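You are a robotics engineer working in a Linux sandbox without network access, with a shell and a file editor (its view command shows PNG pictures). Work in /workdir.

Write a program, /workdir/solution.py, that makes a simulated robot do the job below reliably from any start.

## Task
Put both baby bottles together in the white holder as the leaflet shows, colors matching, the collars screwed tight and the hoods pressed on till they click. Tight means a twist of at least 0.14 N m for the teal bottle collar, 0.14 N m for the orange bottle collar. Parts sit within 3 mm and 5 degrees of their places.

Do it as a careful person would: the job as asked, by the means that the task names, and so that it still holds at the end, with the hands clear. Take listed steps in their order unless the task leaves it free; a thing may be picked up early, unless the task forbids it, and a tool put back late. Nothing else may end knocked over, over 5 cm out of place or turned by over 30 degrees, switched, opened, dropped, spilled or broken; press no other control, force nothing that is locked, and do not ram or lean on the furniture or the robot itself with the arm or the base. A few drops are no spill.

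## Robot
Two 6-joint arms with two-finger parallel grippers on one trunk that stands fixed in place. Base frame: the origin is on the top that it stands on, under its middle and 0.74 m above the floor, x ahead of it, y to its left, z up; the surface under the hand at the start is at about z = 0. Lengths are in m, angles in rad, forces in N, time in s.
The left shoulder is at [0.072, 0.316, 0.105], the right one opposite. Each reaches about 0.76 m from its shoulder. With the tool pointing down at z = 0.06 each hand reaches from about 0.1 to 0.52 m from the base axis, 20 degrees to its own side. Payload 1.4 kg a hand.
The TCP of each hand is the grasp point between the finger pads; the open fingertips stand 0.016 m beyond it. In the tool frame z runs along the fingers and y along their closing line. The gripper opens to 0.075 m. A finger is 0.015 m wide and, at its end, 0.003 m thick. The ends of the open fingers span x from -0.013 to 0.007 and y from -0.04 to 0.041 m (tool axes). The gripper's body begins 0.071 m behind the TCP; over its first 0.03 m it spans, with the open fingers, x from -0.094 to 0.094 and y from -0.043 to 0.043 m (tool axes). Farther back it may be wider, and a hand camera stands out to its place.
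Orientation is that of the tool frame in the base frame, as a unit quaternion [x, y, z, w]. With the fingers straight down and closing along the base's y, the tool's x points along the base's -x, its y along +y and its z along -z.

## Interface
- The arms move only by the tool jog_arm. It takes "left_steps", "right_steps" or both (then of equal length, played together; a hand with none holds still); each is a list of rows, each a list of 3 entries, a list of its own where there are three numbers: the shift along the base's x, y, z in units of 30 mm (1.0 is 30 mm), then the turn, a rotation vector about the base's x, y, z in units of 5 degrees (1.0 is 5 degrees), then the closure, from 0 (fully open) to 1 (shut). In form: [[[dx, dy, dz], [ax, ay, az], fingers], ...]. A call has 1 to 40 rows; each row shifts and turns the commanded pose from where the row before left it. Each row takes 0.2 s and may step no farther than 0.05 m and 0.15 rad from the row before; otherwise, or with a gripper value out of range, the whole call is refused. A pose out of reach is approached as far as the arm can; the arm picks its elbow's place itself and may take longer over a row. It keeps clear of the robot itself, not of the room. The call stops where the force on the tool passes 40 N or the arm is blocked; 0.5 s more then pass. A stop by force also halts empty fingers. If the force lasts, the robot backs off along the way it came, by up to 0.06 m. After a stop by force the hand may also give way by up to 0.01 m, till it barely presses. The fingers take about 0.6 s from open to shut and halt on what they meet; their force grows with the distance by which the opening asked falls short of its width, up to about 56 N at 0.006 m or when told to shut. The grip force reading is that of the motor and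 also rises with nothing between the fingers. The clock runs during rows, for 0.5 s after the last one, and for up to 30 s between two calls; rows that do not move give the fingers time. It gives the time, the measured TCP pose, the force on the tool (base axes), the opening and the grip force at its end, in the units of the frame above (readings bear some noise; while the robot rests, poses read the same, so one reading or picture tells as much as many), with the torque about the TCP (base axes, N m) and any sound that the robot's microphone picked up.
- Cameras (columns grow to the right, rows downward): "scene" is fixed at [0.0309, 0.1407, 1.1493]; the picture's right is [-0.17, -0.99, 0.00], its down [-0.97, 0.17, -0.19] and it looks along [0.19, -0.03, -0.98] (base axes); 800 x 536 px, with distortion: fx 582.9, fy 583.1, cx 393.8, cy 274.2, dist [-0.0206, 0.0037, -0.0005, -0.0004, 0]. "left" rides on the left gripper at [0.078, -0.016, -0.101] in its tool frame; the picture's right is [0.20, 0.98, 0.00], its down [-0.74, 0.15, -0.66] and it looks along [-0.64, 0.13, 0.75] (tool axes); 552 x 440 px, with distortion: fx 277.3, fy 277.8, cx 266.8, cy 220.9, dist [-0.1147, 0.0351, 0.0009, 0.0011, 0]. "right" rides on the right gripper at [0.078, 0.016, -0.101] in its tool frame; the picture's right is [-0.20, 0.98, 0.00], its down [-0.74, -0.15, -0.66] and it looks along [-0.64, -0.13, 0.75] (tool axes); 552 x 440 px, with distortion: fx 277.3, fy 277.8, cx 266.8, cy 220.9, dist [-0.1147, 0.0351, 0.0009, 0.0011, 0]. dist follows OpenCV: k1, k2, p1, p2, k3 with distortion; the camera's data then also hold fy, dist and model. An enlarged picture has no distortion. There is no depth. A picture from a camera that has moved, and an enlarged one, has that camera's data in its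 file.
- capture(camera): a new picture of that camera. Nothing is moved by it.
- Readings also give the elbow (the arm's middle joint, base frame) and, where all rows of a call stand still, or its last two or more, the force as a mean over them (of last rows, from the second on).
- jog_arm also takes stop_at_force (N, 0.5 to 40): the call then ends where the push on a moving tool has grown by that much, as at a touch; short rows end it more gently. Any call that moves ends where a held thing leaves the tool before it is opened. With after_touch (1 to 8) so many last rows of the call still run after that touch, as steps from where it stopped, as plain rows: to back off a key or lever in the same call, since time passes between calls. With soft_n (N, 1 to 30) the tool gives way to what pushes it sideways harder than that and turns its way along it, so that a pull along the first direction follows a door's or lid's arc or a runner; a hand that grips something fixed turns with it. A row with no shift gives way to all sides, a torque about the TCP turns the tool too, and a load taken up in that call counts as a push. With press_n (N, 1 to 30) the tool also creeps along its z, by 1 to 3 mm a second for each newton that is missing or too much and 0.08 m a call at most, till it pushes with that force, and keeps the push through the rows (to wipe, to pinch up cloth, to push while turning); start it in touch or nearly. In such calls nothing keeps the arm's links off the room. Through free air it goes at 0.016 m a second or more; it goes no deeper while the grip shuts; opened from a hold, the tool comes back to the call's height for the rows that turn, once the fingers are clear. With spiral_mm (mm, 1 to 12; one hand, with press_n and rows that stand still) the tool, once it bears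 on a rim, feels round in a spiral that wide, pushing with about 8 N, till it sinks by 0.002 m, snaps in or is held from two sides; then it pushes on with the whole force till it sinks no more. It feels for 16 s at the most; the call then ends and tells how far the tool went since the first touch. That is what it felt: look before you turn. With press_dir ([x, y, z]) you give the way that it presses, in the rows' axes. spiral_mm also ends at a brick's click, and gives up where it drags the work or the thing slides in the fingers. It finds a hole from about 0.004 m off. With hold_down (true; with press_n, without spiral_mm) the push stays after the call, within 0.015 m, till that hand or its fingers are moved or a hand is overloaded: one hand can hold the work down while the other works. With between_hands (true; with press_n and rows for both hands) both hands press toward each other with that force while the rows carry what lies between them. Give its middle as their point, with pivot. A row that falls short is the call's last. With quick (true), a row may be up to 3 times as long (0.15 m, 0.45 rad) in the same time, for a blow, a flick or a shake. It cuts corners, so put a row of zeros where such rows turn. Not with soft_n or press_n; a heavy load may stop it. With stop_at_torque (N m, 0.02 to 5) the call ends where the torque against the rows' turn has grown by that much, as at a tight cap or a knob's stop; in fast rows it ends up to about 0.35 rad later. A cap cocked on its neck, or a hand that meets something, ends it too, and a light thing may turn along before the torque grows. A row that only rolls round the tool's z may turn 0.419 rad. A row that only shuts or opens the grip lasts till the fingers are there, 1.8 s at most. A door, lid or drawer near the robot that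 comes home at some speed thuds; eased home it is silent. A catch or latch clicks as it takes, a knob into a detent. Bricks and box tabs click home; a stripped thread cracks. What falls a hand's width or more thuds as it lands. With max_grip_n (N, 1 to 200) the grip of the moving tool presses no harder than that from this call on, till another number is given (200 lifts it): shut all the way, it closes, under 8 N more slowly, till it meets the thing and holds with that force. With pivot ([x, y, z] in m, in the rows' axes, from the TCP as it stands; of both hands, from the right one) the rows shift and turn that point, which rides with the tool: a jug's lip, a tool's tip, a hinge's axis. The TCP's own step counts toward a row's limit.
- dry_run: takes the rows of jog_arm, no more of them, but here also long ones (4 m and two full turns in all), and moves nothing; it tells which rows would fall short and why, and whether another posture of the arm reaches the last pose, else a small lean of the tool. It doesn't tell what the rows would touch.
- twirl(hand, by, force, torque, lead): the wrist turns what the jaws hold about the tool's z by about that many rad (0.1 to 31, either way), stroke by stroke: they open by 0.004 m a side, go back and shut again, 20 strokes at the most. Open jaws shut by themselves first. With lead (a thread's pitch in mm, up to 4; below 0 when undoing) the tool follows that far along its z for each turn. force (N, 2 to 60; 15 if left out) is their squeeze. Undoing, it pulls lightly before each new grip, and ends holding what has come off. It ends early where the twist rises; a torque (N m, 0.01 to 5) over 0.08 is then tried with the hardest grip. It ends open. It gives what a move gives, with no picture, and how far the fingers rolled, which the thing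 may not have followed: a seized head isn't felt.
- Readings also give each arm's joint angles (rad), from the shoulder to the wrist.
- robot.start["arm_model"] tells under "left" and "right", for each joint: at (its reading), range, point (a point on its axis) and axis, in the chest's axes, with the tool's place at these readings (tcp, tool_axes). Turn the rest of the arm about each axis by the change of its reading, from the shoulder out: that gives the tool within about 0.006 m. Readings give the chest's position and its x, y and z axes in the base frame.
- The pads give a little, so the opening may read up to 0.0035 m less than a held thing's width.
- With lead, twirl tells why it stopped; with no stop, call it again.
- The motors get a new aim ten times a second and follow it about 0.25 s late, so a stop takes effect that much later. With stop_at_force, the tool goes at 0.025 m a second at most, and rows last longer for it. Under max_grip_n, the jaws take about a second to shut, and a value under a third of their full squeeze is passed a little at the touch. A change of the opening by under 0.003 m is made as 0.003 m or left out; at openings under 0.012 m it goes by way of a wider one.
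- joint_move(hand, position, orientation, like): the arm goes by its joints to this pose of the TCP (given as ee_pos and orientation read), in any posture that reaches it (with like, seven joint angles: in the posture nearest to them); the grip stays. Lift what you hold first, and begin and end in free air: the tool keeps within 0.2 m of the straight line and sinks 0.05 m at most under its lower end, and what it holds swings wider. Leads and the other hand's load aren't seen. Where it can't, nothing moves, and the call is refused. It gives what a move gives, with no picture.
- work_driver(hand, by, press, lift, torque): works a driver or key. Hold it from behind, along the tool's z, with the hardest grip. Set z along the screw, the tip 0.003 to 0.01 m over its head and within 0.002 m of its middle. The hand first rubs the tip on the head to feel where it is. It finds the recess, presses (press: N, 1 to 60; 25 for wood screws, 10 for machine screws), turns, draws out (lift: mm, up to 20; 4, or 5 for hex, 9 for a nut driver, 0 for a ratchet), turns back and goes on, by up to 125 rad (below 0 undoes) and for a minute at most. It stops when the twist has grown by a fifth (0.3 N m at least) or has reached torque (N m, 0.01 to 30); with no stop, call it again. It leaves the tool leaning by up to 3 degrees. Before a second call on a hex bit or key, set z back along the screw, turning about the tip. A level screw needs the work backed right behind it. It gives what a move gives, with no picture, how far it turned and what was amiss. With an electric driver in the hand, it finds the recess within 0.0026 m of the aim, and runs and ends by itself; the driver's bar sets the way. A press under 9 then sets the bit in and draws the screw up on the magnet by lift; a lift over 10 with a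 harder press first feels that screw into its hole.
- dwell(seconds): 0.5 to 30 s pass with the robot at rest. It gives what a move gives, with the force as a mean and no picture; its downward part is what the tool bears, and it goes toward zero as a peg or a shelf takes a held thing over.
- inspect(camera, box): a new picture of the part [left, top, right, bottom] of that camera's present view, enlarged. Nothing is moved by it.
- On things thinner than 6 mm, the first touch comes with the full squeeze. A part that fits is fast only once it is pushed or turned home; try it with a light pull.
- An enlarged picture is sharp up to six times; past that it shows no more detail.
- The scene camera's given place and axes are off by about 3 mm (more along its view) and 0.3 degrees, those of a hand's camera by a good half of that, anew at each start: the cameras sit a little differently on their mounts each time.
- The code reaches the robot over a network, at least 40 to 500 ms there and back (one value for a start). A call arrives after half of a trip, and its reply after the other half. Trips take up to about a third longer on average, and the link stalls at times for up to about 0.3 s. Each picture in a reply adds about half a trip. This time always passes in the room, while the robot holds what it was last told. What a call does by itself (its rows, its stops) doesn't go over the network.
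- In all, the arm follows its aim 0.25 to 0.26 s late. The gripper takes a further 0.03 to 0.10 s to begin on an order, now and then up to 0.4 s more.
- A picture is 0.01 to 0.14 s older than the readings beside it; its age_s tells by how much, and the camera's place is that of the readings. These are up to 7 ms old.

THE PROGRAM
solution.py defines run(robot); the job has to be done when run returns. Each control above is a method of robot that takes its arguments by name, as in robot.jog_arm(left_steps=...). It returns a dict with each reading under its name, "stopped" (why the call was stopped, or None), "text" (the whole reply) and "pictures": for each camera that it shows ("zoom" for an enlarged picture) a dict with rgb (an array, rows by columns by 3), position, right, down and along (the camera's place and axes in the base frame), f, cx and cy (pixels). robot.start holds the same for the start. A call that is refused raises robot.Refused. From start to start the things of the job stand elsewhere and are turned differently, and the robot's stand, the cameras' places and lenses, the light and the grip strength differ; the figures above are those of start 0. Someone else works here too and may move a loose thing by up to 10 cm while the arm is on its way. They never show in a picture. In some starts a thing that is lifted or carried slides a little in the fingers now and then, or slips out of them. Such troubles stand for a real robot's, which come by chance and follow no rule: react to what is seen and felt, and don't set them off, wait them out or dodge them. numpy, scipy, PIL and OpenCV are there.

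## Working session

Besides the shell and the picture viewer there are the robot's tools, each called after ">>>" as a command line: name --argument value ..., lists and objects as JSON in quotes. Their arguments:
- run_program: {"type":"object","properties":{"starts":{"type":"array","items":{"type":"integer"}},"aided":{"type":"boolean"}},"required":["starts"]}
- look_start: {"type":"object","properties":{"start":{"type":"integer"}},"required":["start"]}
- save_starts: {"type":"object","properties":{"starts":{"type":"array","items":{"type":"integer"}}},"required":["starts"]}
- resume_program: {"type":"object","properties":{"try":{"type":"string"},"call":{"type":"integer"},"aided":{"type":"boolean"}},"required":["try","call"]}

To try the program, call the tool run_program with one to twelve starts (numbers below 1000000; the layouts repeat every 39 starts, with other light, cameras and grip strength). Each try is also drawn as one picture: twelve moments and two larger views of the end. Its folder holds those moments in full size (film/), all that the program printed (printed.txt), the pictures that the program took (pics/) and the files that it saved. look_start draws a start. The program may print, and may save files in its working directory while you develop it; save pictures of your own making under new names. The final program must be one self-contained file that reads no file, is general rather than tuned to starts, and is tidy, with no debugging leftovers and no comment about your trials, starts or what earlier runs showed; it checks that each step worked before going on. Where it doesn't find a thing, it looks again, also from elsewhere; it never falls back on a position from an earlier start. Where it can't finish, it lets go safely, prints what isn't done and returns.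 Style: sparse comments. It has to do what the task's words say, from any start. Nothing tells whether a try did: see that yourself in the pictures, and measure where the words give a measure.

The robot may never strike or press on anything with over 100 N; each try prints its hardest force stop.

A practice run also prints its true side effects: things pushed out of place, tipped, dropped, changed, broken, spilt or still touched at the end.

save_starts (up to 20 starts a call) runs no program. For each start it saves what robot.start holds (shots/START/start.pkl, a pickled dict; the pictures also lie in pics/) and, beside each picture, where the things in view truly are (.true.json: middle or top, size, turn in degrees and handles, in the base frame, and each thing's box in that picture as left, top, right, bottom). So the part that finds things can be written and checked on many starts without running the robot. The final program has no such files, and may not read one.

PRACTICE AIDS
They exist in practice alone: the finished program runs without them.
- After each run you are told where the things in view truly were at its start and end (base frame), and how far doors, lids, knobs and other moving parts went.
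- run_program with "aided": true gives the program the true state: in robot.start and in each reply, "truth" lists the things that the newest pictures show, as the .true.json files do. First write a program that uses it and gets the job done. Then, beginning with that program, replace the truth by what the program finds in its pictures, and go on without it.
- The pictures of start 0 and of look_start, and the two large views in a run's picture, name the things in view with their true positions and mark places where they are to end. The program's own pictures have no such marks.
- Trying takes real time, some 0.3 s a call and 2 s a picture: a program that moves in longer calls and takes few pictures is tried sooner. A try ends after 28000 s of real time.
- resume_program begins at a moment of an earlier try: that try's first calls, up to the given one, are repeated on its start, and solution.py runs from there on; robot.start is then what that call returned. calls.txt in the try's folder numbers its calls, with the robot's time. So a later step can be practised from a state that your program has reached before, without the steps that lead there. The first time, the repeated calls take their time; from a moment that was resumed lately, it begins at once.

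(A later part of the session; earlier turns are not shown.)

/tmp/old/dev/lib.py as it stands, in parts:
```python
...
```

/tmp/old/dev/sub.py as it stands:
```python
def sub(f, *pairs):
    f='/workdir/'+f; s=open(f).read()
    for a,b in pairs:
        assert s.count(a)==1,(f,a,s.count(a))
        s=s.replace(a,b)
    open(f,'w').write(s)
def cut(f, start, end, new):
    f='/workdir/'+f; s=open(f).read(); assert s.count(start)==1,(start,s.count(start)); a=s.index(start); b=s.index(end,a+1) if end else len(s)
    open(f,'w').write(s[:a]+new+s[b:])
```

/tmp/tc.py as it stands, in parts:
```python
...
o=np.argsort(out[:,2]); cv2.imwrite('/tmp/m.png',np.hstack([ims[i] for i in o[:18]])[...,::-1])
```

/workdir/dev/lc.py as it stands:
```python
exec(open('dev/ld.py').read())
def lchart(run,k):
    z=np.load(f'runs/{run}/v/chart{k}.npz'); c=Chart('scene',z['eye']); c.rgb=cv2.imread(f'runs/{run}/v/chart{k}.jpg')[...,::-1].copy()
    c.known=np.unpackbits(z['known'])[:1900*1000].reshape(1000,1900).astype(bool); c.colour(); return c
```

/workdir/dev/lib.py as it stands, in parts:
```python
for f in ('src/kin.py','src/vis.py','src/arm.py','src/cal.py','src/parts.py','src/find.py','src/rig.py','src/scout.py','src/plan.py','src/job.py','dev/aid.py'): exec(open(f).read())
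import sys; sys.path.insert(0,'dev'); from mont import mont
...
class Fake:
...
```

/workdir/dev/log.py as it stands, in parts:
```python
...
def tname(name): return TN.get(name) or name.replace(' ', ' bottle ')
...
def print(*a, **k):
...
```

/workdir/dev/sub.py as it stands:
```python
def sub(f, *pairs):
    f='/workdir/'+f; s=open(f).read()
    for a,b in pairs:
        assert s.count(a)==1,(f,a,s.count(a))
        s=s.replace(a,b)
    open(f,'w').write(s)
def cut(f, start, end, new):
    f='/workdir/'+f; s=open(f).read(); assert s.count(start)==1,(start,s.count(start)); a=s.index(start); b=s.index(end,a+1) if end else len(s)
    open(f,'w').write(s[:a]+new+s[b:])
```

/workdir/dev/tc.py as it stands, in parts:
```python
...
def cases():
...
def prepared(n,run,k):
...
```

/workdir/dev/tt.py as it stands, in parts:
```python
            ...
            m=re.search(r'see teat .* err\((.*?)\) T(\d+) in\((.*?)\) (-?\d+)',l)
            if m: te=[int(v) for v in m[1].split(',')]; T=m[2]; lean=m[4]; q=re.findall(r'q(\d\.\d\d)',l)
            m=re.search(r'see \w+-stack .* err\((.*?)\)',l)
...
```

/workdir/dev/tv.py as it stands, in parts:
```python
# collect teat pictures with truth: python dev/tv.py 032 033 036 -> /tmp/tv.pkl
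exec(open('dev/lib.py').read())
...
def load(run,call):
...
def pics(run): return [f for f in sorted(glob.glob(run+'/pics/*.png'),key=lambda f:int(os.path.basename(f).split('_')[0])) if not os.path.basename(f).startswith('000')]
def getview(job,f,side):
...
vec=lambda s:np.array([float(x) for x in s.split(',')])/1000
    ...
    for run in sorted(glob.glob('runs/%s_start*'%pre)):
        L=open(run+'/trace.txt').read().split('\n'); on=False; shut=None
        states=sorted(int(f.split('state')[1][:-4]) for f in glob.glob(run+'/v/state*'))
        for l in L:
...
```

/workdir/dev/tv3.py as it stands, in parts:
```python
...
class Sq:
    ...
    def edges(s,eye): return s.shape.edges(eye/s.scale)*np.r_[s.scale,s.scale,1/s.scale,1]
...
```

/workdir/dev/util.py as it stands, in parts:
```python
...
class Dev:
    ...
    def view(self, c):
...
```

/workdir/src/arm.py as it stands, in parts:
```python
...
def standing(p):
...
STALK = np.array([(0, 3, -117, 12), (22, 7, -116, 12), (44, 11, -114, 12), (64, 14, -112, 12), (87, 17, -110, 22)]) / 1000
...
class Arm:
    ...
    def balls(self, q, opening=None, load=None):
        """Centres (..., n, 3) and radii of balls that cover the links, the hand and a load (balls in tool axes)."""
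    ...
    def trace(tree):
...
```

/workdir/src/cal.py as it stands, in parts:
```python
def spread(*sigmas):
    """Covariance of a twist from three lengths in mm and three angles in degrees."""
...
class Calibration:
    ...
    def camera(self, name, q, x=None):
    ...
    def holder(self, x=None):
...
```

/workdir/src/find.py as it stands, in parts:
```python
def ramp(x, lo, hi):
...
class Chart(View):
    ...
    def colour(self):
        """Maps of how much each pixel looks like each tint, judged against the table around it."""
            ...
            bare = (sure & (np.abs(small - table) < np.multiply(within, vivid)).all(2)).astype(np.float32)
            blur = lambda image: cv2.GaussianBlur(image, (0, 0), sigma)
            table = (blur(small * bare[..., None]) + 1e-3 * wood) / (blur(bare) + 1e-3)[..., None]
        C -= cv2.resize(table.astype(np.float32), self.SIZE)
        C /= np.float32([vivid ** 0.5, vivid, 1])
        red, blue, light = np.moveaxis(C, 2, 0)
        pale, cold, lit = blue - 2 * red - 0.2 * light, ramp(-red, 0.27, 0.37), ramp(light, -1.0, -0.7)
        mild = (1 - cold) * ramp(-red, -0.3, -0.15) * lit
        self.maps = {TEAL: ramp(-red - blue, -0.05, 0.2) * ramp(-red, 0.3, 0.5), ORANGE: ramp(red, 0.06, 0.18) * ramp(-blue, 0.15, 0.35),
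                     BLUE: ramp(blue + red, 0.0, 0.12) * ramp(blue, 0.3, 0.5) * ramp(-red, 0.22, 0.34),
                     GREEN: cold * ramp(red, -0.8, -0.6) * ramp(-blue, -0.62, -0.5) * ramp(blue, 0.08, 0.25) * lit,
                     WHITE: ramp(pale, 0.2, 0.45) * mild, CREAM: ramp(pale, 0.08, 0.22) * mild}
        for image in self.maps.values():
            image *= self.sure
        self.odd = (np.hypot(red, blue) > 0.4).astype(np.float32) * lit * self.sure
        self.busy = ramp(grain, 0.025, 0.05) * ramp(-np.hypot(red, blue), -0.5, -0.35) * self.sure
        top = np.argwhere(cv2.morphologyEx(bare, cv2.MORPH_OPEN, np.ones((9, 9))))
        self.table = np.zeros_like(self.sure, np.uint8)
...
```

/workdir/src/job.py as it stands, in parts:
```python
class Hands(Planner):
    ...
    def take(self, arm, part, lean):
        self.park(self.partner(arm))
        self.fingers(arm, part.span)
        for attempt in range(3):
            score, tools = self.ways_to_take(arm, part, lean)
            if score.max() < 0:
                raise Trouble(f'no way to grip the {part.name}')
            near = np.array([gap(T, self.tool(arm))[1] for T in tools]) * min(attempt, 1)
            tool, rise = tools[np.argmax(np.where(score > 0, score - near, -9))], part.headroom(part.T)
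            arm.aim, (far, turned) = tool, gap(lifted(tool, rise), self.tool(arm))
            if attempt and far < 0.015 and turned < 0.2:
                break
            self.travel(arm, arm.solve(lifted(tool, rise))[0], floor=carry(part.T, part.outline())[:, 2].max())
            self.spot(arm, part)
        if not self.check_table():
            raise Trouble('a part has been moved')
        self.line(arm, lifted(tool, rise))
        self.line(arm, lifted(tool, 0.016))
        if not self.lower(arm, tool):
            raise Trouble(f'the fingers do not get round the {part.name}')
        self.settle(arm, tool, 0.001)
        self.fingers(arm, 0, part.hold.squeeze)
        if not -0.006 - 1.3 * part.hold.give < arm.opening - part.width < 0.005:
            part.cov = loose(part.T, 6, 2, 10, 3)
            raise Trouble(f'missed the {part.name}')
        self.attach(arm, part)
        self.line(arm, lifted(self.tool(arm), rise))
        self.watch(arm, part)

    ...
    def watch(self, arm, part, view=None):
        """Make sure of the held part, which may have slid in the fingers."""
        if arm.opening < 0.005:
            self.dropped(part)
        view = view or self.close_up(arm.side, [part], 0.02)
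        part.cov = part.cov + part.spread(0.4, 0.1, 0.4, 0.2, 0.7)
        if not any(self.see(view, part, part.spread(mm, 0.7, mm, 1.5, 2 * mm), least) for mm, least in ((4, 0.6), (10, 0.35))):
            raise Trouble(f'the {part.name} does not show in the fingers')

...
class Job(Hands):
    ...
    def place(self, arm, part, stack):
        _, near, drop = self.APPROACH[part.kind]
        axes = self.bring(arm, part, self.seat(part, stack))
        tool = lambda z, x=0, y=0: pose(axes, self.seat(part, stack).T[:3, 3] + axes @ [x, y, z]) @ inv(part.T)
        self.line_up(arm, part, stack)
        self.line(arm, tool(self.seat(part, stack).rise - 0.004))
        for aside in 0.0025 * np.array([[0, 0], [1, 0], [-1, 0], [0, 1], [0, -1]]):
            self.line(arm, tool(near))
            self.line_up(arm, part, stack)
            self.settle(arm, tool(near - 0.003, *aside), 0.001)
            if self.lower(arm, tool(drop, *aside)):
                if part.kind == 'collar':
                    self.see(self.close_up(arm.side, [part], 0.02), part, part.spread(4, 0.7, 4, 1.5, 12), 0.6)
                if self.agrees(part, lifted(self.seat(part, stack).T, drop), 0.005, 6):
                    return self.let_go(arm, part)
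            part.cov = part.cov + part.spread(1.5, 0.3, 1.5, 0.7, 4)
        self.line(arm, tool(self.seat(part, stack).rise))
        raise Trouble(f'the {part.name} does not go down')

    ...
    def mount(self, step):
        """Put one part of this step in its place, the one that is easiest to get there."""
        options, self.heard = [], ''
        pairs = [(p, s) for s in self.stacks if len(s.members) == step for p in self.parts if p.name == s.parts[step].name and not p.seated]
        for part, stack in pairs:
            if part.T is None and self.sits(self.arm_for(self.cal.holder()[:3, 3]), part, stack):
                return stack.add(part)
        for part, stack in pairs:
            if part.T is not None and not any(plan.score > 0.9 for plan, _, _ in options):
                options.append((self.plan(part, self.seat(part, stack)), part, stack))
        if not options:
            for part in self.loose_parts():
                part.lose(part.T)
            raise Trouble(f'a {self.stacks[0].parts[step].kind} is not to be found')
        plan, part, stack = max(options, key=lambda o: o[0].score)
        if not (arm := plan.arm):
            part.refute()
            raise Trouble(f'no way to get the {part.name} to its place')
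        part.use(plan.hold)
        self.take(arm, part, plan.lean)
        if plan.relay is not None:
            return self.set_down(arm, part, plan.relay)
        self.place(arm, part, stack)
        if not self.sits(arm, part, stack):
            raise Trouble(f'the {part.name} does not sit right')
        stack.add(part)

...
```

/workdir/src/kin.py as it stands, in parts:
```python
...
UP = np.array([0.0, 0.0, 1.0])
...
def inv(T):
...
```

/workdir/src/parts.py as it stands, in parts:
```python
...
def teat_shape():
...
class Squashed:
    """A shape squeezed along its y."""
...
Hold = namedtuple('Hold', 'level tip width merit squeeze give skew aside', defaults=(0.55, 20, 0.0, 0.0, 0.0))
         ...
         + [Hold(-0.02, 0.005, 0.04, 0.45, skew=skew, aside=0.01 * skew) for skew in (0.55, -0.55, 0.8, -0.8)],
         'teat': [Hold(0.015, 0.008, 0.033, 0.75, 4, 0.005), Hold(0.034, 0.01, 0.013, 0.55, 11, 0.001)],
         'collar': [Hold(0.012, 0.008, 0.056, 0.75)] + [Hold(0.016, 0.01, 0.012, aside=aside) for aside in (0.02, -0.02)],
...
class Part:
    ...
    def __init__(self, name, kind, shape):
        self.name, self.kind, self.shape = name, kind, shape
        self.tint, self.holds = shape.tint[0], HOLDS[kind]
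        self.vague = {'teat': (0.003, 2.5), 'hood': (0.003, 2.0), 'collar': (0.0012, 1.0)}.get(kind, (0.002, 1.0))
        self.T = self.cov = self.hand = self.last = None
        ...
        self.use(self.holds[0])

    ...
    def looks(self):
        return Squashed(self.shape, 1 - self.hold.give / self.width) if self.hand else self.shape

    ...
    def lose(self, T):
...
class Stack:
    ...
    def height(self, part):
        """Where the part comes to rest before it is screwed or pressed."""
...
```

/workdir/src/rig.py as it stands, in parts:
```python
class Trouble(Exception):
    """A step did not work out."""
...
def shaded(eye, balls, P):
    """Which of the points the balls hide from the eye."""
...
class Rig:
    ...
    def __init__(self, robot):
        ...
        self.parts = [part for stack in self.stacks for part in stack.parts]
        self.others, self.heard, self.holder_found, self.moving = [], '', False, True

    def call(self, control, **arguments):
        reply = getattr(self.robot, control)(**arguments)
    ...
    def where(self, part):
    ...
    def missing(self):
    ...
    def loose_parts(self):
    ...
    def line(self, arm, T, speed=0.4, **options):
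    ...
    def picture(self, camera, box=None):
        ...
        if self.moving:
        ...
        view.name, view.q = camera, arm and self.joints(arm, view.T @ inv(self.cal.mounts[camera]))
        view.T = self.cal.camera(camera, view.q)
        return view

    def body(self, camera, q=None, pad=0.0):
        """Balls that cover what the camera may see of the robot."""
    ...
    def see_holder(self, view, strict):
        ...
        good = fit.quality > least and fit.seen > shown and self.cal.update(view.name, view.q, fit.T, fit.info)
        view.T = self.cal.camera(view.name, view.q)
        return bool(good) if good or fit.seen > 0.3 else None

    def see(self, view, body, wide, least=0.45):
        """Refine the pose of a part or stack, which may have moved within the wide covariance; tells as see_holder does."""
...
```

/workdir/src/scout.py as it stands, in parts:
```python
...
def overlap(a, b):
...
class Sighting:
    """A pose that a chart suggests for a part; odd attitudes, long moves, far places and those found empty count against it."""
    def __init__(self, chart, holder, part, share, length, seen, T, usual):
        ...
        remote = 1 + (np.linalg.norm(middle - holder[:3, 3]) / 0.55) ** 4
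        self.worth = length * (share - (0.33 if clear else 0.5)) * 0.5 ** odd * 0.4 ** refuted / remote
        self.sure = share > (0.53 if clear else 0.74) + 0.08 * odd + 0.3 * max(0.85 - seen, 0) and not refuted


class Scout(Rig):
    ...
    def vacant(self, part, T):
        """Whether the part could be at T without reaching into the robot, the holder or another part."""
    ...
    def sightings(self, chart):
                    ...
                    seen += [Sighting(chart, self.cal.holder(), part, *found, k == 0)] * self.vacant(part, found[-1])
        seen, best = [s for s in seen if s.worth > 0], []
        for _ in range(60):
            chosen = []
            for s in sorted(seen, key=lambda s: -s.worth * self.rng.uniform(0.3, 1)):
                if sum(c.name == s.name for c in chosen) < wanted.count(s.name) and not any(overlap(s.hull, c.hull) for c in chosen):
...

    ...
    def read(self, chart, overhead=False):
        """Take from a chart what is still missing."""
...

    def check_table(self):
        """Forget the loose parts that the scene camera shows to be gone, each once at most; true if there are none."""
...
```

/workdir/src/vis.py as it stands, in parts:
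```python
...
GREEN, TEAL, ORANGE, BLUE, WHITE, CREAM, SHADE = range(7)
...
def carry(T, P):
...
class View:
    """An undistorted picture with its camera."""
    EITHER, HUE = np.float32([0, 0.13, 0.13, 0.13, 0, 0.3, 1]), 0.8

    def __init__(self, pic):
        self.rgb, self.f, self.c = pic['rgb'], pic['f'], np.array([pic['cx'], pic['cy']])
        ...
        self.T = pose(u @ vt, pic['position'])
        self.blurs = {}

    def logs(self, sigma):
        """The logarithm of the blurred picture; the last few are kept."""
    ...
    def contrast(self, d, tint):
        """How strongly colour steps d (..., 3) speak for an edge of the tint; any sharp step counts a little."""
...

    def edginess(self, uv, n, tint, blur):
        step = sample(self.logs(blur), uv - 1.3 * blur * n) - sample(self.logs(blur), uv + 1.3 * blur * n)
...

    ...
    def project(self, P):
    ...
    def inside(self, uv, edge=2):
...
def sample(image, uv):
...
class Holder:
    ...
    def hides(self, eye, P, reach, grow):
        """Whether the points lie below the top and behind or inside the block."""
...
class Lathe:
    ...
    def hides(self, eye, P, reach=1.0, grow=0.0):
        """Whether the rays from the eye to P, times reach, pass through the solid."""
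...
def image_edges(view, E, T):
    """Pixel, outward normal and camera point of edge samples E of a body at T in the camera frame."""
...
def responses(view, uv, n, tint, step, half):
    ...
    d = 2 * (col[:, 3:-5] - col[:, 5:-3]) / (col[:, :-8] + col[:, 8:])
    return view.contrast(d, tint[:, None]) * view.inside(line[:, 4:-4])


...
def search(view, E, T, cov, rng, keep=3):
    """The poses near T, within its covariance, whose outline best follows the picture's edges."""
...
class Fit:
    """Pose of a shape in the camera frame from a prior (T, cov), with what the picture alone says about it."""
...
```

View /tmp/m.png

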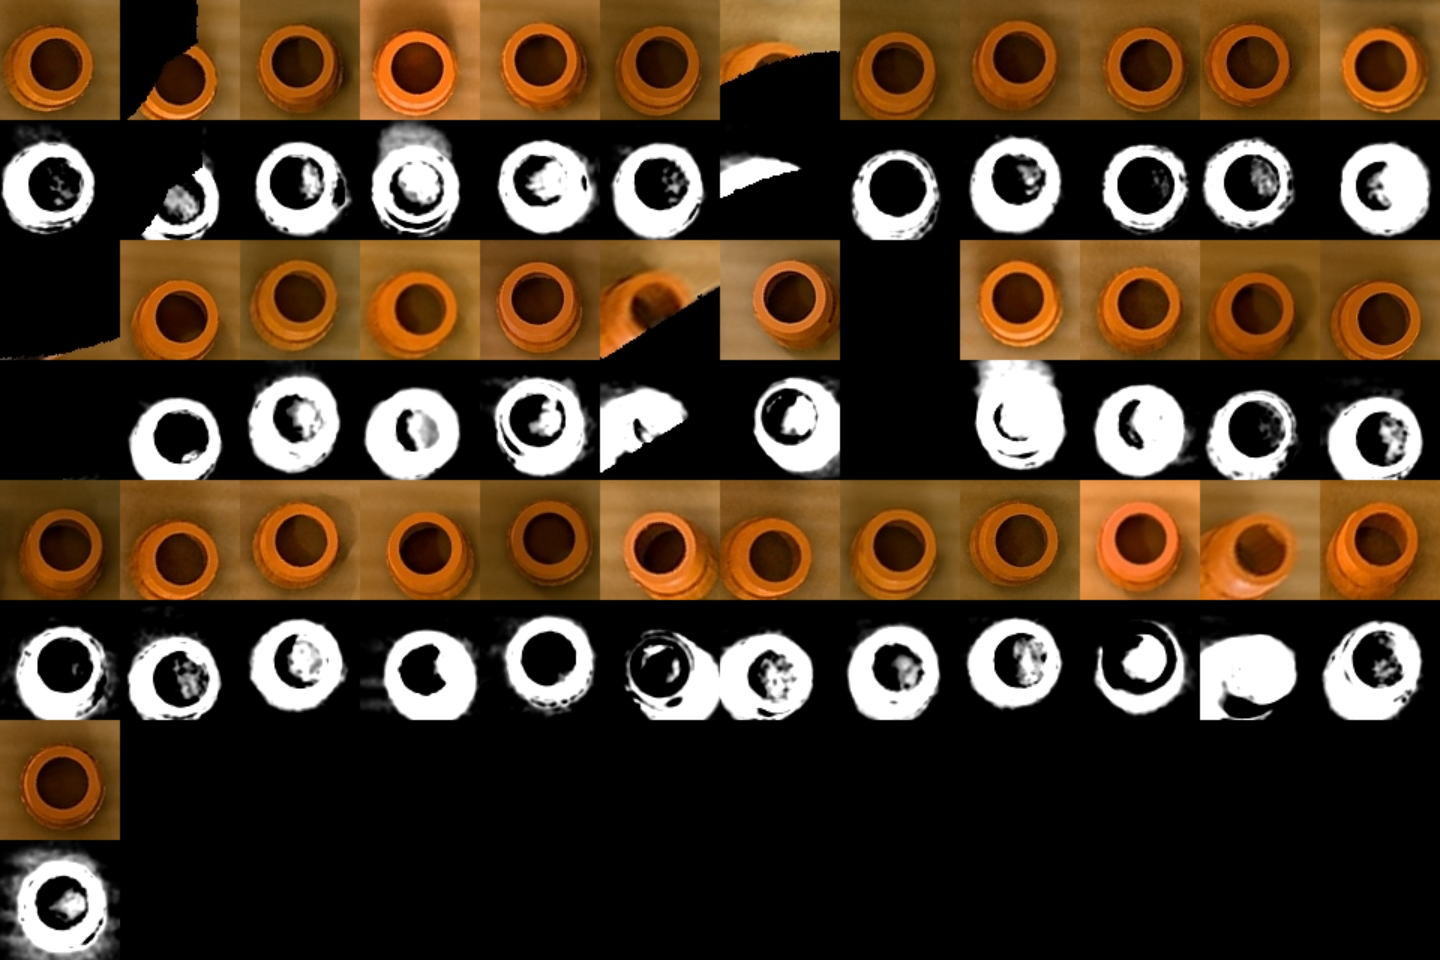

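```bash
cd /workdir && cp -r src src_old4 && cat > /tmp/x.py <<'E'
exec(open('dev/tv.py').read())
rows=[]
for run in sorted(glob.glob('runs/03[236]_start*')):
    states=sorted(int(f.split('state')[1][:-4]) for f in glob.glob(run+'/v/state*')); P=pics(run)
    for l in open(run+'/trace.txt'):
        m=re.search(r'^ *(\d+).*see teat v(\d+) (\w) (\w+) +(.*?) \((.*?)\) t(\d+) err\((.*?)\) T(\d+)( in)?',l)
        if not m or m[3]=='s' or int(m[7])>10 or m[4]!='True': continue
        job=load(run,max([s for s in states if s<=int(m[1])])); side={'l':'left','r':'right'}[m[3]]
        v=getview(job,P[int(m[2])-1],side); T=inv(v.T)@standing(vec(m[6])-.019*UP)
        sh=Squashed(teat_shape(),.7); E=teat_shape().edges(inv(T)[:3,3]); E=E[E[:,9]==CREAM]; E[:,:2]*=.6
        uv=image_edges(v,E,T)[0]; uv=uv[v.inside(uv)]
        if len(uv)<10: continue
        c=sample(v.logs(1),uv[None])[0]; r,b=c[:,0]-c[:,1],c[:,2]-c[:,1]
        rows.append((np.linalg.norm(vec(m[8]))>.015,bool(m[10]),*np.percentile(r,[15,50,85]),*np.percentile(b,[15,50,85]),max(map(float,re.findall(r'q(\d\.\d\d)',m[5])))))
        if rows[-1][0]: print('BAD',run,m[2],np.round(rows[-1][2:],2))
A=np.array(rows,float)
for held in (0,1):
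    B=A[(A[:,0]==0)&(A[:,1]==held)]; print(held,len(B)); print(np.percentile(B[:,2:],[0,3,50,97,100],axis=0).round(2))
E
OMP_NUM_THREADS=1 python /tmp/x.py
```

```text
BAD runs/032_start102 63 [ 0.08  0.14  0.25 -0.76 -0.28 -0.21  0.8 ]
BAD runs/032_start102 65 [ 0.09  0.19  0.26 -1.   -0.61 -0.23  0.72]
BAD runs/036_start111 79 [-0.4  -0.3   0.32 -0.92  0.16  0.22  0.53]
BAD runs/036_start114 97 [-0.23  0.07  0.21 -0.35 -0.08  0.14  0.53]
BAD runs/036_start114 98 [-0.35 -0.08  0.42 -1.04  0.07  0.22  0.51]
BAD runs/036_start114 102 [ 0.13  0.23  0.29 -1.   -0.58 -0.29  0.64]
0 107
[[ 0.03  0.05  0.08 -1.16 -0.78 -0.54  0.58]
 [ 0.05  0.07  0.11 -1.01 -0.67 -0.4   0.61]
 [ 0.14  0.19  0.22 -0.4  -0.31 -0.23  0.74]
 [ 0.23  0.28  0.33 -0.24 -0.2  -0.15  0.83]
 [ 0.26  0.32  0.35 -0.21 -0.17 -0.11  0.88]]
1 164
[[ 0.03  0.06  0.09 -1.16 -0.94 -0.5   0.47]
 [ 0.05  0.08  0.13 -1.07 -0.78 -0.47  0.59]
 [ 0.14  0.19  0.26 -0.63 -0.36 -0.27  0.77]
 [ 0.23  0.29  0.35 -0.32 -0.24 -0.17  0.91]
 [ 0.27  0.32  0.38 -0.22 -0.19 -0.04  0.97]]
```

```bash
cd /workdir && cat > /tmp/p.py <<'E'
exec(open('dev/sub.py').read())
sub('src/vis.py',("""    return view.contrast(d, tint[:, None]) * view.inside(line[:, 4:-4])""",
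"""    bluish = (tint == CREAM)[:, None] & (col[:, :-8, 0] < 1.08 * col[:, :-8, 2])
    return view.contrast(d, tint[:, None]) * view.inside(line[:, 4:-4]) * ~bluish"""))
E
cat > dev/ts.py <<'E'
# sits pictures: quality of the part that is there, and of the next one, which is not
exec(open('dev/tv.py').read())
rows=[]; K=['bottle','vent','teat','collar','hood']
for run in sorted(glob.glob('runs/03[236]_start*'))[int(sys.argv[1])::2]:
    states=sorted(int(f.split('state')[1][:-4]) for f in glob.glob(run+'/v/state*')); P=pics(run); on=None
    for l in open(run+'/trace.txt'):
        if m:=re.search(r'sits . (?:\w+ )?(\w+) (\w+)-stack',l): on=m
        m=re.search(r'^ *(\d+).*see (?:\w+ )?(\w+) v(\d+) (\w) (\w+) +(.*?) \((.*?)\) t(\d+) err\((.*?)\)',l)
        if not(m and on and m[2]==on[1]): continue
        job=load(run,max([s for s in states if s<=int(m[1])])); side={'l':'left','r':'right'}[m[4]]; k=K.index(on[1])
        st=next(s for s in Job(Fake(0)).stacks if s.colour==on[2]); on=None
        v=getview(job,P[int(m[3])-1],side); base=vec(m[7])-(st.parts[k].shape.height/2+st.height(st.parts[k]))*UP
        hid=lambda P:shaded(v.T[:3,3],np.c_[job.arms[side].balls(v.q)][:-len(STALK)],P)
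        for j in (k,k+1)[:5-k]:
            p=st.parts[j]; T=inv(v.T)@standing(base+st.height(p)*UP); near=p.spread(1.5,1.5,1.2,1,1)
            fs=[Fit(v,p.shape,T,c,hid,rng) for c in (near,near+p.spread(4,4,5,9,9))]
            f=fs[1] if fs[1].quality>max(fs[0].quality+.05,.35+.015*fs[1].surprise) and fs[1].seen>.7*fs[0].seen else fs[0]
            if f.seen>.2: rows.append((j,j==k and np.linalg.norm(vec(m[9]))<.02,f.quality,run[5:],m[3]))
pickle.dump(rows,open('/tmp/s%s.pkl'%sys.argv[1],'wb'))
E
cat > tsall <<'E'
#!/bin/sh
cd /workdir; export OMP_NUM_THREADS=1; python dev/ts.py 0 & python dev/ts.py 1; wait
python - <<'F'
import pickle,numpy as np
R=pickle.load(open('/tmp/s0.pkl','rb'))+pickle.load(open('/tmp/s1.pkl','rb'))
for j,k in enumerate(['bottle','vent','teat','collar','hood']):
    for there in (True,False):
        q=sorted(r[2] for r in R if r[0]==j and r[1]==there)
        if q: print(k,there,len(q),np.round(q[:5] if there else q[-5:],2),'median %.2f'%np.median(q))
F
E
chmod +x tsall; ./tsall; python /tmp/p.py; ./tsall
```

```text
bottle True 52 [0.64 0.64 0.64 0.64 0.65] median 0.75
vent True 51 [0.36 0.42 0.43 0.44 0.45] median 0.56
vent False 52 [0.39 0.39 0.39 0.42 0.42] median 0.28
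teat True 48 [0.6  0.61 0.62 0.63 0.64] median 0.73
teat False 53 [0.6  0.61 0.62 0.64 0.64] median 0.54
collar True 49 [0.67 0.68 0.69 0.69 0.69] median 0.80
collar False 50 [0.2  0.21 0.22 0.25 0.39] median 0.16
hood True 48 [0.54 0.55 0.57 0.57 0.57] median 0.68
hood False 49 [0.47 0.47 0.49 0.5  0.53] median 0.40
bottle True 52 [0.64 0.64 0.64 0.64 0.65] median 0.75
vent True 51 [0.36 0.42 0.43 0.44 0.45] median 0.56
vent False 52 [0.39 0.39 0.39 0.42 0.42] median 0.28
teat True 48 [0.6  0.61 0.62 0.63 0.64] median 0.73
teat False 53 [0.29 0.29 0.3  0.35 0.36] median 0.21
collar True 49 [0.67 0.68 0.69 0.69 0.69] median 0.80
collar False 50 [0.2  0.21 0.22 0.25 0.39] median 0.16
hood True 48 [0.54 0.55 0.57 0.57 0.57] median 0.68
hood False 49 [0.47 0.47 0.49 0.5  0.53] median 0.40
```

```bash
cd /workdir && python - <<'E'
exec(open('dev/sub.py').read())
sub('dev/ts.py',("            p=st.parts[j];","""            solids=[(o.shape,inv(standing(base+(st.height(o)-.006*(o.kind=='collar'))*UP))) for o in st.parts[:j]]
            hid=lambda P:np.any([shaded(v.T[:3,3],np.c_[job.arms[side].balls(v.q)][:-len(STALK)],P)]+[sh.hides(carry(b,v.T[:3,3]),carry(b,P),.985,.0005) for sh,b in solids],0)
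            p=st.parts[j];"""),("T=inv(v.T)@standing(base+st.height(p)*UP)","T=inv(v.T)@standing(base+st.height(p)*UP)"))
E
./tsall; for k in bottle vent teat collar hood; do echo -n "$k: "; cat runs/03[236]*/trace.txt | grep -A2 "sits . .*$k" | grep "see [a-z]* *$k" | grep -o "q[01]\.[0-9]*/[0-9.]*" | sort | head -8 | tr '\n' ' '; echo; done
```

```text
bottle True 52 [0.64 0.64 0.64 0.64 0.65] median 0.75
vent True 50 [0.52 0.56 0.58 0.64 0.65] median 0.80
vent False 52 [0.81 0.84 0.84 0.85 0.87] median 0.70
teat True 48 [0.6  0.61 0.62 0.63 0.64] median 0.73
teat False 53 [0.3  0.32 0.33 0.36 0.47] median 0.23
collar True 49 [0.74 0.77 0.78 0.79 0.79] median 0.91
collar False 50 [0.21 0.22 0.24 0.26 0.43] median 0.17
hood True 48 [0.54 0.55 0.57 0.57 0.57] median 0.68
hood False 49 [0.44 0.46 0.46 0.47 0.51] median 0.38
bottle: q0.65/0.67 q0.65/0.75 q0.65/0.76 q0.65/0.80 q0.65/0.80 q0.66/0.67 q0.66/0.75 q0.66/0.76 
vent: q0.24/0.50 q0.30/0.51 q0.49/0.31 q0.50/0.31 q0.57/0.40 q0.58/0.34 q0.58/0.34 q0.58/0.41 
teat: q0.26/0.86 q0.32/0.77 q0.42/0.72 q0.45/1.00 q0.51/0.71 q0.52/1.00 q0.53/0.95 q0.58/1.00 
collar: q0.74/0.84 q0.74/0.87 q0.76/0.86 q0.77/0.86 q0.78/0.83 q0.78/0.83 q0.79/0.84 q0.79/0.84 
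hood: q0.36/0.89 q0.42/0.85 q0.46/1.00 q0.48/0.98 q0.49/1.00 q0.50/0.67 q0.51/0.77 q0.51/0.94 
```

```bash
cd /workdir && python - <<'E'
exec(open('dev/sub.py').read())
sub('src/vis.py',("""    bluish = (tint == CREAM)[:, None] & (col[:, :-8, 0] < 1.08 * col[:, :-8, 2])
    return view.contrast(d, tint[:, None]) * view.inside(line[:, 4:-4]) * ~bluish""",
"""    redness, (least, most) = col[:, :-8, 0] / col[:, :-8, 1], view.REDNESS[tint].T[..., None]
    return view.contrast(d, tint[:, None]) * view.inside(line[:, 4:-4]) * (least < redness) * (redness < most)"""),
('''    EITHER, HUE = np.float32([0, 0.13, 0.13, 0.13, 0, 0.3, 1]), 0.8
''','''    EITHER, HUE = np.float32([0, 0.13, 0.13, 0.13, 0, 0.3, 1]), 0.8
    REDNESS = np.array([[0, 99], [0, 0.95], [1.35, 99], [0, 0.95], [0, 99], [0.97, 1.6], [0, 99]])
'''))
E
./tsall
```

```text
bottle True 52 [0.57 0.57 0.58 0.58 0.59] median 0.72
vent True 50 [0.35 0.43 0.45 0.48 0.54] median 0.77
vent False 52 [0.06 0.07 0.07 0.11 0.11] median 0.00
teat True 48 [0.6  0.61 0.62 0.63 0.64] median 0.73
teat False 53 [0.35 0.36 0.39 0.44 0.47] median 0.23
collar True 49 [0.73 0.75 0.78 0.78 0.79] median 0.90
collar False 50 [0.19 0.19 0.2  0.22 0.28] median 0.15
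hood True 48 [0.54 0.56 0.56 0.56 0.56] median 0.67
hood False 49 [0.41 0.41 0.42 0.42 0.46] median 0.36
```

```bash
cd /workdir && python - <<'E'
import pickle
R=pickle.load(open('/tmp/s0.pkl','rb'))+pickle.load(open('/tmp/s1.pkl','rb'))
print([(round(r[2],2),)+r[3:] for r in sorted([r for r in R if r[0]==1 and r[1]],key=lambda r:r[2])[:6]])
print([(round(r[2],2),)+r[3:] for r in sorted([r for r in R if r[0]==2 and not r[1]],key=lambda r:-r[2])[:4]])
E
sed -i 's/REDNESS = .*/REDNESS = np.array([[0, 99]] * 3 + [[0, 1.02], [0, 99], [1.0, 99], [0, 99]])/' src/vis.py; ./tsall
```

```text
[(np.float64(0.35), '033_start112', '89'), (np.float64(0.43), '036_start112', '89'), (np.float64(0.45), '033_start112', '101'), (np.float64(0.48), '032_start100', '67'), (np.float64(0.54), '036_start105', '58'), (np.float64(0.58), '036_start108', '76')]
[(np.float64(0.47), '032_start99', '54'), (np.float64(0.44), '032_start101', '65'), (np.float64(0.39), '033_start112', '101'), (np.float64(0.36), '032_start97', '70')]
bottle True 52 [0.64 0.64 0.64 0.64 0.65] median 0.75
vent True 50 [0.5  0.52 0.58 0.63 0.64] median 0.80
vent False 52 [0.28 0.32 0.36 0.49 0.73] median 0.05
teat True 48 [0.6  0.61 0.62 0.63 0.64] median 0.73
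teat False 53 [0.32 0.32 0.34 0.38 0.47] median 0.23
collar True 49 [0.74 0.77 0.78 0.79 0.79] median 0.91
collar False 50 [0.21 0.22 0.24 0.26 0.43] median 0.17
hood True 48 [0.54 0.55 0.57 0.57 0.57] median 0.68
hood False 49 [0.44 0.46 0.46 0.47 0.51] median 0.38
```

```bash
cd /workdir && python - <<'E'
exec(open('dev/sub.py').read())
sub('src/vis.py',("""    redness, (least, most) = col[:, :-8, 0] / col[:, :-8, 1], view.REDNESS[tint].T[..., None]
    return view.contrast(d, tint[:, None]) * view.inside(line[:, 4:-4]) * (least < redness) * (redness < most)""",
"""    return view.contrast(d, tint[:, None]) * view.inside(line[:, 4:-4]) * view.suits(col[:, :-8], tint[:, None])"""),
('''    REDNESS = np.array([[0, 99]] * 3 + [[0, 1.02], [0, 99], [1.0, 99], [0, 99]])
''',''),
("""        self.blurs = {}

    def logs""","""        self.blurs, self.white = {}, None

    def logs"""),
("""    def edginess(""",'''    def redness(self, points):
        red, green, _ = sample(self.logs(1), self.project(points)[None])[0].T
        return np.exp(np.median(red - green))

    def suits(self, colour, tint):
        """Whether blue is less red than this camera's white, and cream is not."""
        return self.white is None or np.where(colour[..., 0] < 0.9 * self.white * colour[..., 1], tint != CREAM, tint != BLUE)

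    def edginess('''))
sub('dev/ts.py',("P=pics(run); on=None\n","""P=pics(run); on=None; W={}; job=load(run,states[1])
    for side in ('left','right'):
        w=[getview(job,P[int(k)-1],side).redness(carry(job.cal.holder(),[[x,y,.032] for x in (-.005,.005) for y in (-.035,-.02,0,.02,.035)])) for k in re.findall(r'holder v(\\d+) %s True'%side[0],open(run+'/trace.txt').read())[:6]]
        W[side]=np.median(w); print(run[5:],side,np.round(w,2),file=open('/tmp/white.txt','a'))
"""),("base=vec(m[7])","v.white=W[side]; base=vec(m[7])"))
E
rm -f /tmp/white.txt; ./tsall; sort /tmp/white.txt | awk 'NR%3==0'
```

```text
bottle True 52 [0.64 0.64 0.64 0.64 0.65] median 0.75
vent True 50 [0.52 0.53 0.58 0.6  0.64] median 0.78
vent False 52 [0.11 0.14 0.21 0.3  0.53] median 0.00
teat True 48 [0.6  0.61 0.62 0.63 0.64] median 0.73
teat False 53 [0.33 0.34 0.36 0.38 0.46] median 0.24
collar True 49 [0.74 0.77 0.78 0.79 0.79] median 0.91
collar False 50 [0.21 0.22 0.24 0.26 0.43] median 0.17
hood True 48 [0.54 0.55 0.57 0.57 0.57] median 0.68
hood False 49 [0.44 0.46 0.46 0.47 0.51] median 0.38
032_start101 left [1.11 1.13 1.13 1.13 1.13 1.14]
032_start102 right [1.03 1.03 1.03 1.04 1.04 1.02]
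032_start95 left [1.1  1.09 1.1  1.1  1.1  1.1 ]
032_start96 right [1.06 1.06 1.06 1.06 1.06 1.06]
032_start98 left [1.12 1.12 1.1  1.12 1.12 1.12]
032_start99 right [1.05 1.05 1.06 1.05 1.05 1.06]
033_start105 left [1.1 1.1 1.1 1.1 1.1 1.1]
033_start106 right [1.21 1.27 1.32 1.38 1.4  1.33]
033_start108 left [1.01 1.13 1.14 1.12 1.01 1.02]
033_start109 right [1.08 1.07 1.07 1.07 1.07 1.08]
033_start111 left [1.07 1.07 1.07 1.07 1.07 1.07]
033_start112 right [1.11 1.11 1.12 1.12 1.12 1.11]
036_start105 left [1.09 1.1  1.1  1.1  1.1  1.1 ]
036_start106 right [1.07 1.06 1.07 1.06 1.06 1.05]
036_start111 left [1.07 1.07 1.07 1.07 1.07 1.07]
036_start112 right [1.12 1.1  1.12 1.24 1.11 1.11]
036_start114 left [1.14 1.13 1.13 1.13 1.14 1.13]
036_start115 right [1.08 1.08 1.08 1.09 1.07 1.11]
numpy/_core/fromnumeric.py:3860: RuntimeWarning: Mean of empty slice.
  return _methods._mean(a, axis=axis, dtype=dtype,
numpy/_core/_methods.py:144: RuntimeWarning: invalid value encountered in scalar divide
  ret = ret.dtype.type(ret / rcount)
```

```bash
cd /workdir && python - <<'E'
exec(open('dev/sub.py').read())
sub('src/rig.py',("""        self.others, self.heard, self.holder_found, self.moving = [], '', False, True
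""","""        self.others, self.heard, self.holder_found, self.moving = [], '', False, True
        self.whites = {name: [] for name in self.lens}
"""),
("""        view.T = self.cal.camera(camera, view.q)
        return view
""","""        view.T = self.cal.camera(camera, view.q)
        view.white = np.median(self.whites[camera]) if self.whites[camera] else None
        return view
"""),
("""        view.T = self.cal.camera(view.name, view.q)
        return bool(good)""","""        view.T = self.cal.camera(view.name, view.q)
        if good and strict:
            self.whites[view.name].append(view.redness(carry(self.cal.holder(), np.linspace([0, -0.035, Holder.TOP], [0, 0.035, Holder.TOP], 9))))
        return bool(good)"""))
sub('src/find.py',("ORANGE: ramp(red, 0.06, 0.18) * ramp(-blue, 0.15, 0.35),\n","\n                     ORANGE: ramp(red, 0.06, 0.18) * ramp(1.5 * np.minimum(red, 0.3) - blue, 0.35, 0.5),\n"),("0.3, 0.5), \n","0.3, 0.5),\n"))
sub('src/parts.py',("Hold(0.015, 0.008, 0.033, 0.75, 4, 0.005), Hold(0.034, 0.01, 0.013, 0.55, 11, 0.001)","Hold(0.015, 0.008, 0.033, 0.75, 6, 0.005), Hold(0.034, 0.01, 0.012, 0.55, 11, 0.002)"),
("""        return Squashed(self.shape, 1 - self.hold.give / self.width) if self.hand else self.shape""",
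"""        if self.hand and self.hold.give:
            return Squashed(self.shape, min((self.hand.opening + 0.0008) / self.width, 1))
        return self.shape"""),
("'teat': (0.003, 2.5)","'teat': (0.002, 2.0)"))
sub('src/job.py',("""        if not any(self.see(view, part, part.spread(mm, 0.7, mm, 1.5, 2 * mm), least) for mm, least in ((4, 0.6), (10, 0.35))):""",
"""        roll = 1.5 + 800 * part.hold.give
        if not any(self.see(view, part, part.spread(mm, 0.7, mm, roll, 2 * mm), least) for mm, least in ((4, 0.6), (10, 0.35))):"""),
("                if part.kind == 'collar':\n                    self.see(","                if part.kind in ('teat', 'collar'):\n                    self.see("))
sub('src/scout.py',("self.worth = length * (share - (0.33 if clear else 0.5)) * 0.5 ** odd * 0.4 ** refuted / remote","self.worth = length * max(share - (0.33 if clear else 0.5), 0) ** 2 * 0.4 ** odd * 0.3 ** refuted / remote"),
("""        seen, best = [s for s in seen if s.worth > 0], []
""","""        seen, best = [s for s in seen if s.worth > 0], []
        for s in [s for s in seen if any(o.name != s.name and o.worth > 1.1 * s.worth and overlap(o.hull, s.hull) for o in seen)]:
            s.worth, s.sure = s.worth / 2, False
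"""),
("""        self.check_table()
        if self.missing():
""","""        self.check_table()
        if any(len(part.refuted) > 1 for part in self.missing()):
            self.forget()
        if self.missing():
"""),
("""    def check_table(self):""",'''    def forget(self):
        """Give up the places of all loose parts, since one may have been taken for another."""
        for part in self.loose_parts():
            part.lose(part.T)

    def check_table(self):'''))
sub('src/job.py',("""            for part in self.loose_parts():
                part.lose(part.T)
            raise Trouble(f'a {self""","""            self.forget()
            raise Trouble(f'a {self"""))
E
sed -n '/self.maps = /,/for image/p' src/find.py; ./tcall > /tmp/new.txt; diff <(cut -d' ' -f1,5- /tmp/base.txt) <(cut -d' ' -f1,5- /tmp/new.txt) | grep '^>' ; grep -c BAD /tmp/new.txt
```

```text
        self.maps = {TEAL: ramp(-red - blue, -0.05, 0.2) * ramp(-red, 0.3, 0.5),
                     ORANGE: ramp(red, 0.06, 0.18) * ramp(1.5 * np.minimum(red, 0.3) - blue, 0.35, 0.5),
                     BLUE: ramp(blue + red, 0.0, 0.12) * ramp(blue, 0.3, 0.5) * ramp(-red, 0.22, 0.34),
                     GREEN: cold * ramp(red, -0.8, -0.6) * ramp(-blue, -0.62, -0.5) * ramp(blue, 0.08, 0.25) * lit,
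                     WHITE: ramp(pale, 0.2, 0.45) * mild, CREAM: ramp(pale, 0.08, 0.22) * mild}
        for image in self.maps.values():
> 39 sbo:MISS?(1071,0)?(996,90)?(1083,90)?(11,0)
> 58
> 83 sve:hid?(999,0)
> 86 sbo:MISS?(5,0) oho:MISS?(9,0)
> 96 oco:hid?(579,90) tbo:MISS?(460,90)?(31,0)
> 98 tte:hid?(146,65)?(143,0)?(497,65) oco:hid?(477,180) tbo:hid?(681,90) tte:hid?(146,65)?(143,0)?(497,65)
> 101 tve:MISS?(1,0) tte:MISS?(369,65)?(7,0)
> 104 sbo:MISS?(1291,90)?(965,90) tte!BAD(186,0)
> 108 oho:hid
> 109 sbo:MISS tte!BAD(165,65) tte!BAD(369,65)
> 112 sve:MISS?(930,1)?(4,1) oco:MISS?(4,180) tbo:MISS?(161,90)?(162,90)?(896,90)?(897,90)?(4,0) tve:MISS
> 113 tco:hid?(471,90)?(401,90)
4
```

```bash
cd /workdir && cat > dev/tc2.py <<'E'
exec(open('dev/tc.py').read())
# all sightings of each case, saved for tuning
out={}
for n,(run,k) in cases()[int(sys.argv[1])::2]:
    job,c,th=prepared(n,run,k); rec=[]
    old=Sighting.__init__
    def init(s,chart,holder,part,share,length,seen,T,usual,old=old):
        old(s,chart,holder,part,share,length,seen,T,usual)
        mid=carry(T,[0,0,part.shape.height/2]); o=min([o for o in th if any(o['name']==tname(p) for p in job.parts)],key=lambda o:np.linalg.norm(o['centre']-mid))
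        tilt=np.degrees(np.arccos(T[2,2].clip(-1,1)))
        rec.append(dict(name=part.name,kind=part.kind,share=share,length=length,seen=seen,T=T,usual=usual,hull=s.hull,vacant=job.vacant(part,T),far=np.linalg.norm(s.middle-holder[:3,3]),at=o['name'] if np.linalg.norm(o['centre']-mid)<.045 else None,
            right=o['name']==tname(part) and np.linalg.norm(o['centre']-mid)<.018 and abs(tilt-o['tilt'])<15))
    Sighting.__init__=init; job.read(c,True); Sighting.__init__=old; out[n]=rec
pickle.dump(out,open('/tmp/sg%s.pkl'%sys.argv[1],'wb'))
E
export OMP_NUM_THREADS=1; python dev/tc2.py 0 & python dev/tc2.py 1; wait
python - <<'E'
import pickle,numpy as np
D={**pickle.load(open('/tmp/sg0.pkl','rb')),**pickle.load(open('/tmp/sg1.pkl','rb'))}
for kind in ('bottle','vent','teat','collar','hood'):
    R=[r for n in D for r in D[n] if r['kind']==kind and r['vacant']]
    t=[r['share'] for r in R if r['right']]
    print(kind,'right',len(t),np.percentile(t,[0,5,10,25,50]).round(2))
    W=sorted([(round(r['share'],2),n,r['name'],'usual' if r['usual'] else 'odd',r['at']) for n in D for r in D[n] if r['kind']==kind and r['vacant'] and not r['right'] and r['usual']],key=lambda x:-x[0])
    print('   wrong:',[(float(w[0]),w[1],w[2][:2],w[4]) for w in W[:14]])
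E
```

```text
bottle right 78 [0.39 0.49 0.55 0.64 0.71]
   wrong: [(0.56, 95, 'sh', None), (0.55, 104, 'sh', 'tall baby bottle'), (0.53, 86, 'sh', 'tall baby bottle'), (0.52, 101, 'ta', 'short baby bottle'), (0.51, 101, 'ta', 'short baby bottle'), (0.51, 109, 'ta', 'short baby bottle'), (0.49, 101, 'sh', 'tall baby bottle'), (0.48, 39, 'ta', 'short baby bottle'), (0.48, 43, 'ta', 'short baby bottle'), (0.48, 43, 'ta', 'short baby bottle'), (0.48, 85, 'ta', 'short baby bottle'), (0.48, 87, 'ta', 'short baby bottle'), (0.47, 39, 'ta', None), (0.47, 105, 'ta', 'short baby bottle')]
vent right 101 [0.47 0.56 0.59 0.85 0.95]
   wrong: [(0.96, 58, 'sh', 'long vent tube'), (0.96, 43, 'sh', 'long vent tube'), (0.95, 90, 'sh', 'long vent tube'), (0.95, 107, 'sh', 'long vent tube'), (0.95, 78, 'sh', 'long vent tube'), (0.95, 80, 'sh', 'long vent tube'), (0.95, 87, 'ta', 'short vent tube'), (0.95, 87, 'ta', 'short vent tube'), (0.95, 91, 'sh', 'long vent tube'), (0.95, 98, 'sh', 'long vent tube'), (0.94, 79, 'sh', 'long vent tube'), (0.94, 81, 'sh', 'long vent tube'), (0.94, 95, 'sh', 'long vent tube'), (0.94, 99, 'ta', 'short vent tube')]
teat right 68 [0.51 0.7  0.77 0.86 0.92]
   wrong: [(0.95, 109, 'te', None), (0.94, 90, 'te', 'short baby bottle'), (0.89, 85, 'te', 'short baby bottle'), (0.88, 86, 'te', 'short baby bottle'), (0.87, 83, 'te', None), (0.86, 113, 'te', None), (0.86, 104, 'te', 'short baby bottle'), (0.85, 43, 'te', 'short baby bottle'), (0.83, 109, 'te', 'short baby bottle'), (0.83, 115, 'te', None), (0.82, 87, 'te', None), (0.8, 83, 'te', None), (0.78, 39, 'te', 'short baby bottle'), (0.78, 103, 'te', 'short baby bottle')]
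collar right 68 [0.57 0.88 0.9  0.93 0.95]
   wrong: [(0.81, 89, 'or', 'orange bottle hood'), (0.79, 106, 'or', 'orange bottle hood'), (0.78, 90, 'or', 'orange bottle hood'), (0.77, 86, 'or', 'orange bottle hood'), (0.77, 103, 'or', 'orange bottle hood'), (0.77, 91, 'or', 'orange bottle hood'), (0.77, 110, 'or', 'orange bottle hood'), (0.75, 100, 'or', 'orange bottle hood'), (0.75, 112, 'or', 'orange bottle hood'), (0.75, 114, 'or', 'orange bottle hood'), (0.74, 81, 'or', 'orange bottle hood'), (0.74, 105, 'or', 'orange bottle hood'), (0.74, 111, 'or', 'orange bottle hood'), (0.74, 115, 'or', 'orange bottle hood')]
hood right 69 [0.76 0.79 0.81 0.87 0.91]
   wrong: [(0.99, 39, 'te', 'teal bottle collar'), (0.99, 58, 'te', 'teal bottle collar'), (0.99, 79, 'te', 'teal bottle collar'), (0.99, 86, 'te', 'teal bottle collar'), (0.99, 90, 'te', 'teal bottle collar'), (0.99, 95, 'te', 'teal bottle collar'), (0.99, 97, 'te', 'teal bottle collar'), (0.99, 99, 'te', 'teal bottle collar'), (0.99, 107, 'te', 'teal bottle collar'), (0.99, 115, 'te', 'teal bottle collar'), (0.99, 43, 'te', 'teal bottle collar'), (0.99, 78, 'te', 'teal bottle collar'), (0.99, 85, 'te', 'teal bottle collar'), (0.99, 100, 'te', 'teal bottle collar')]
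```

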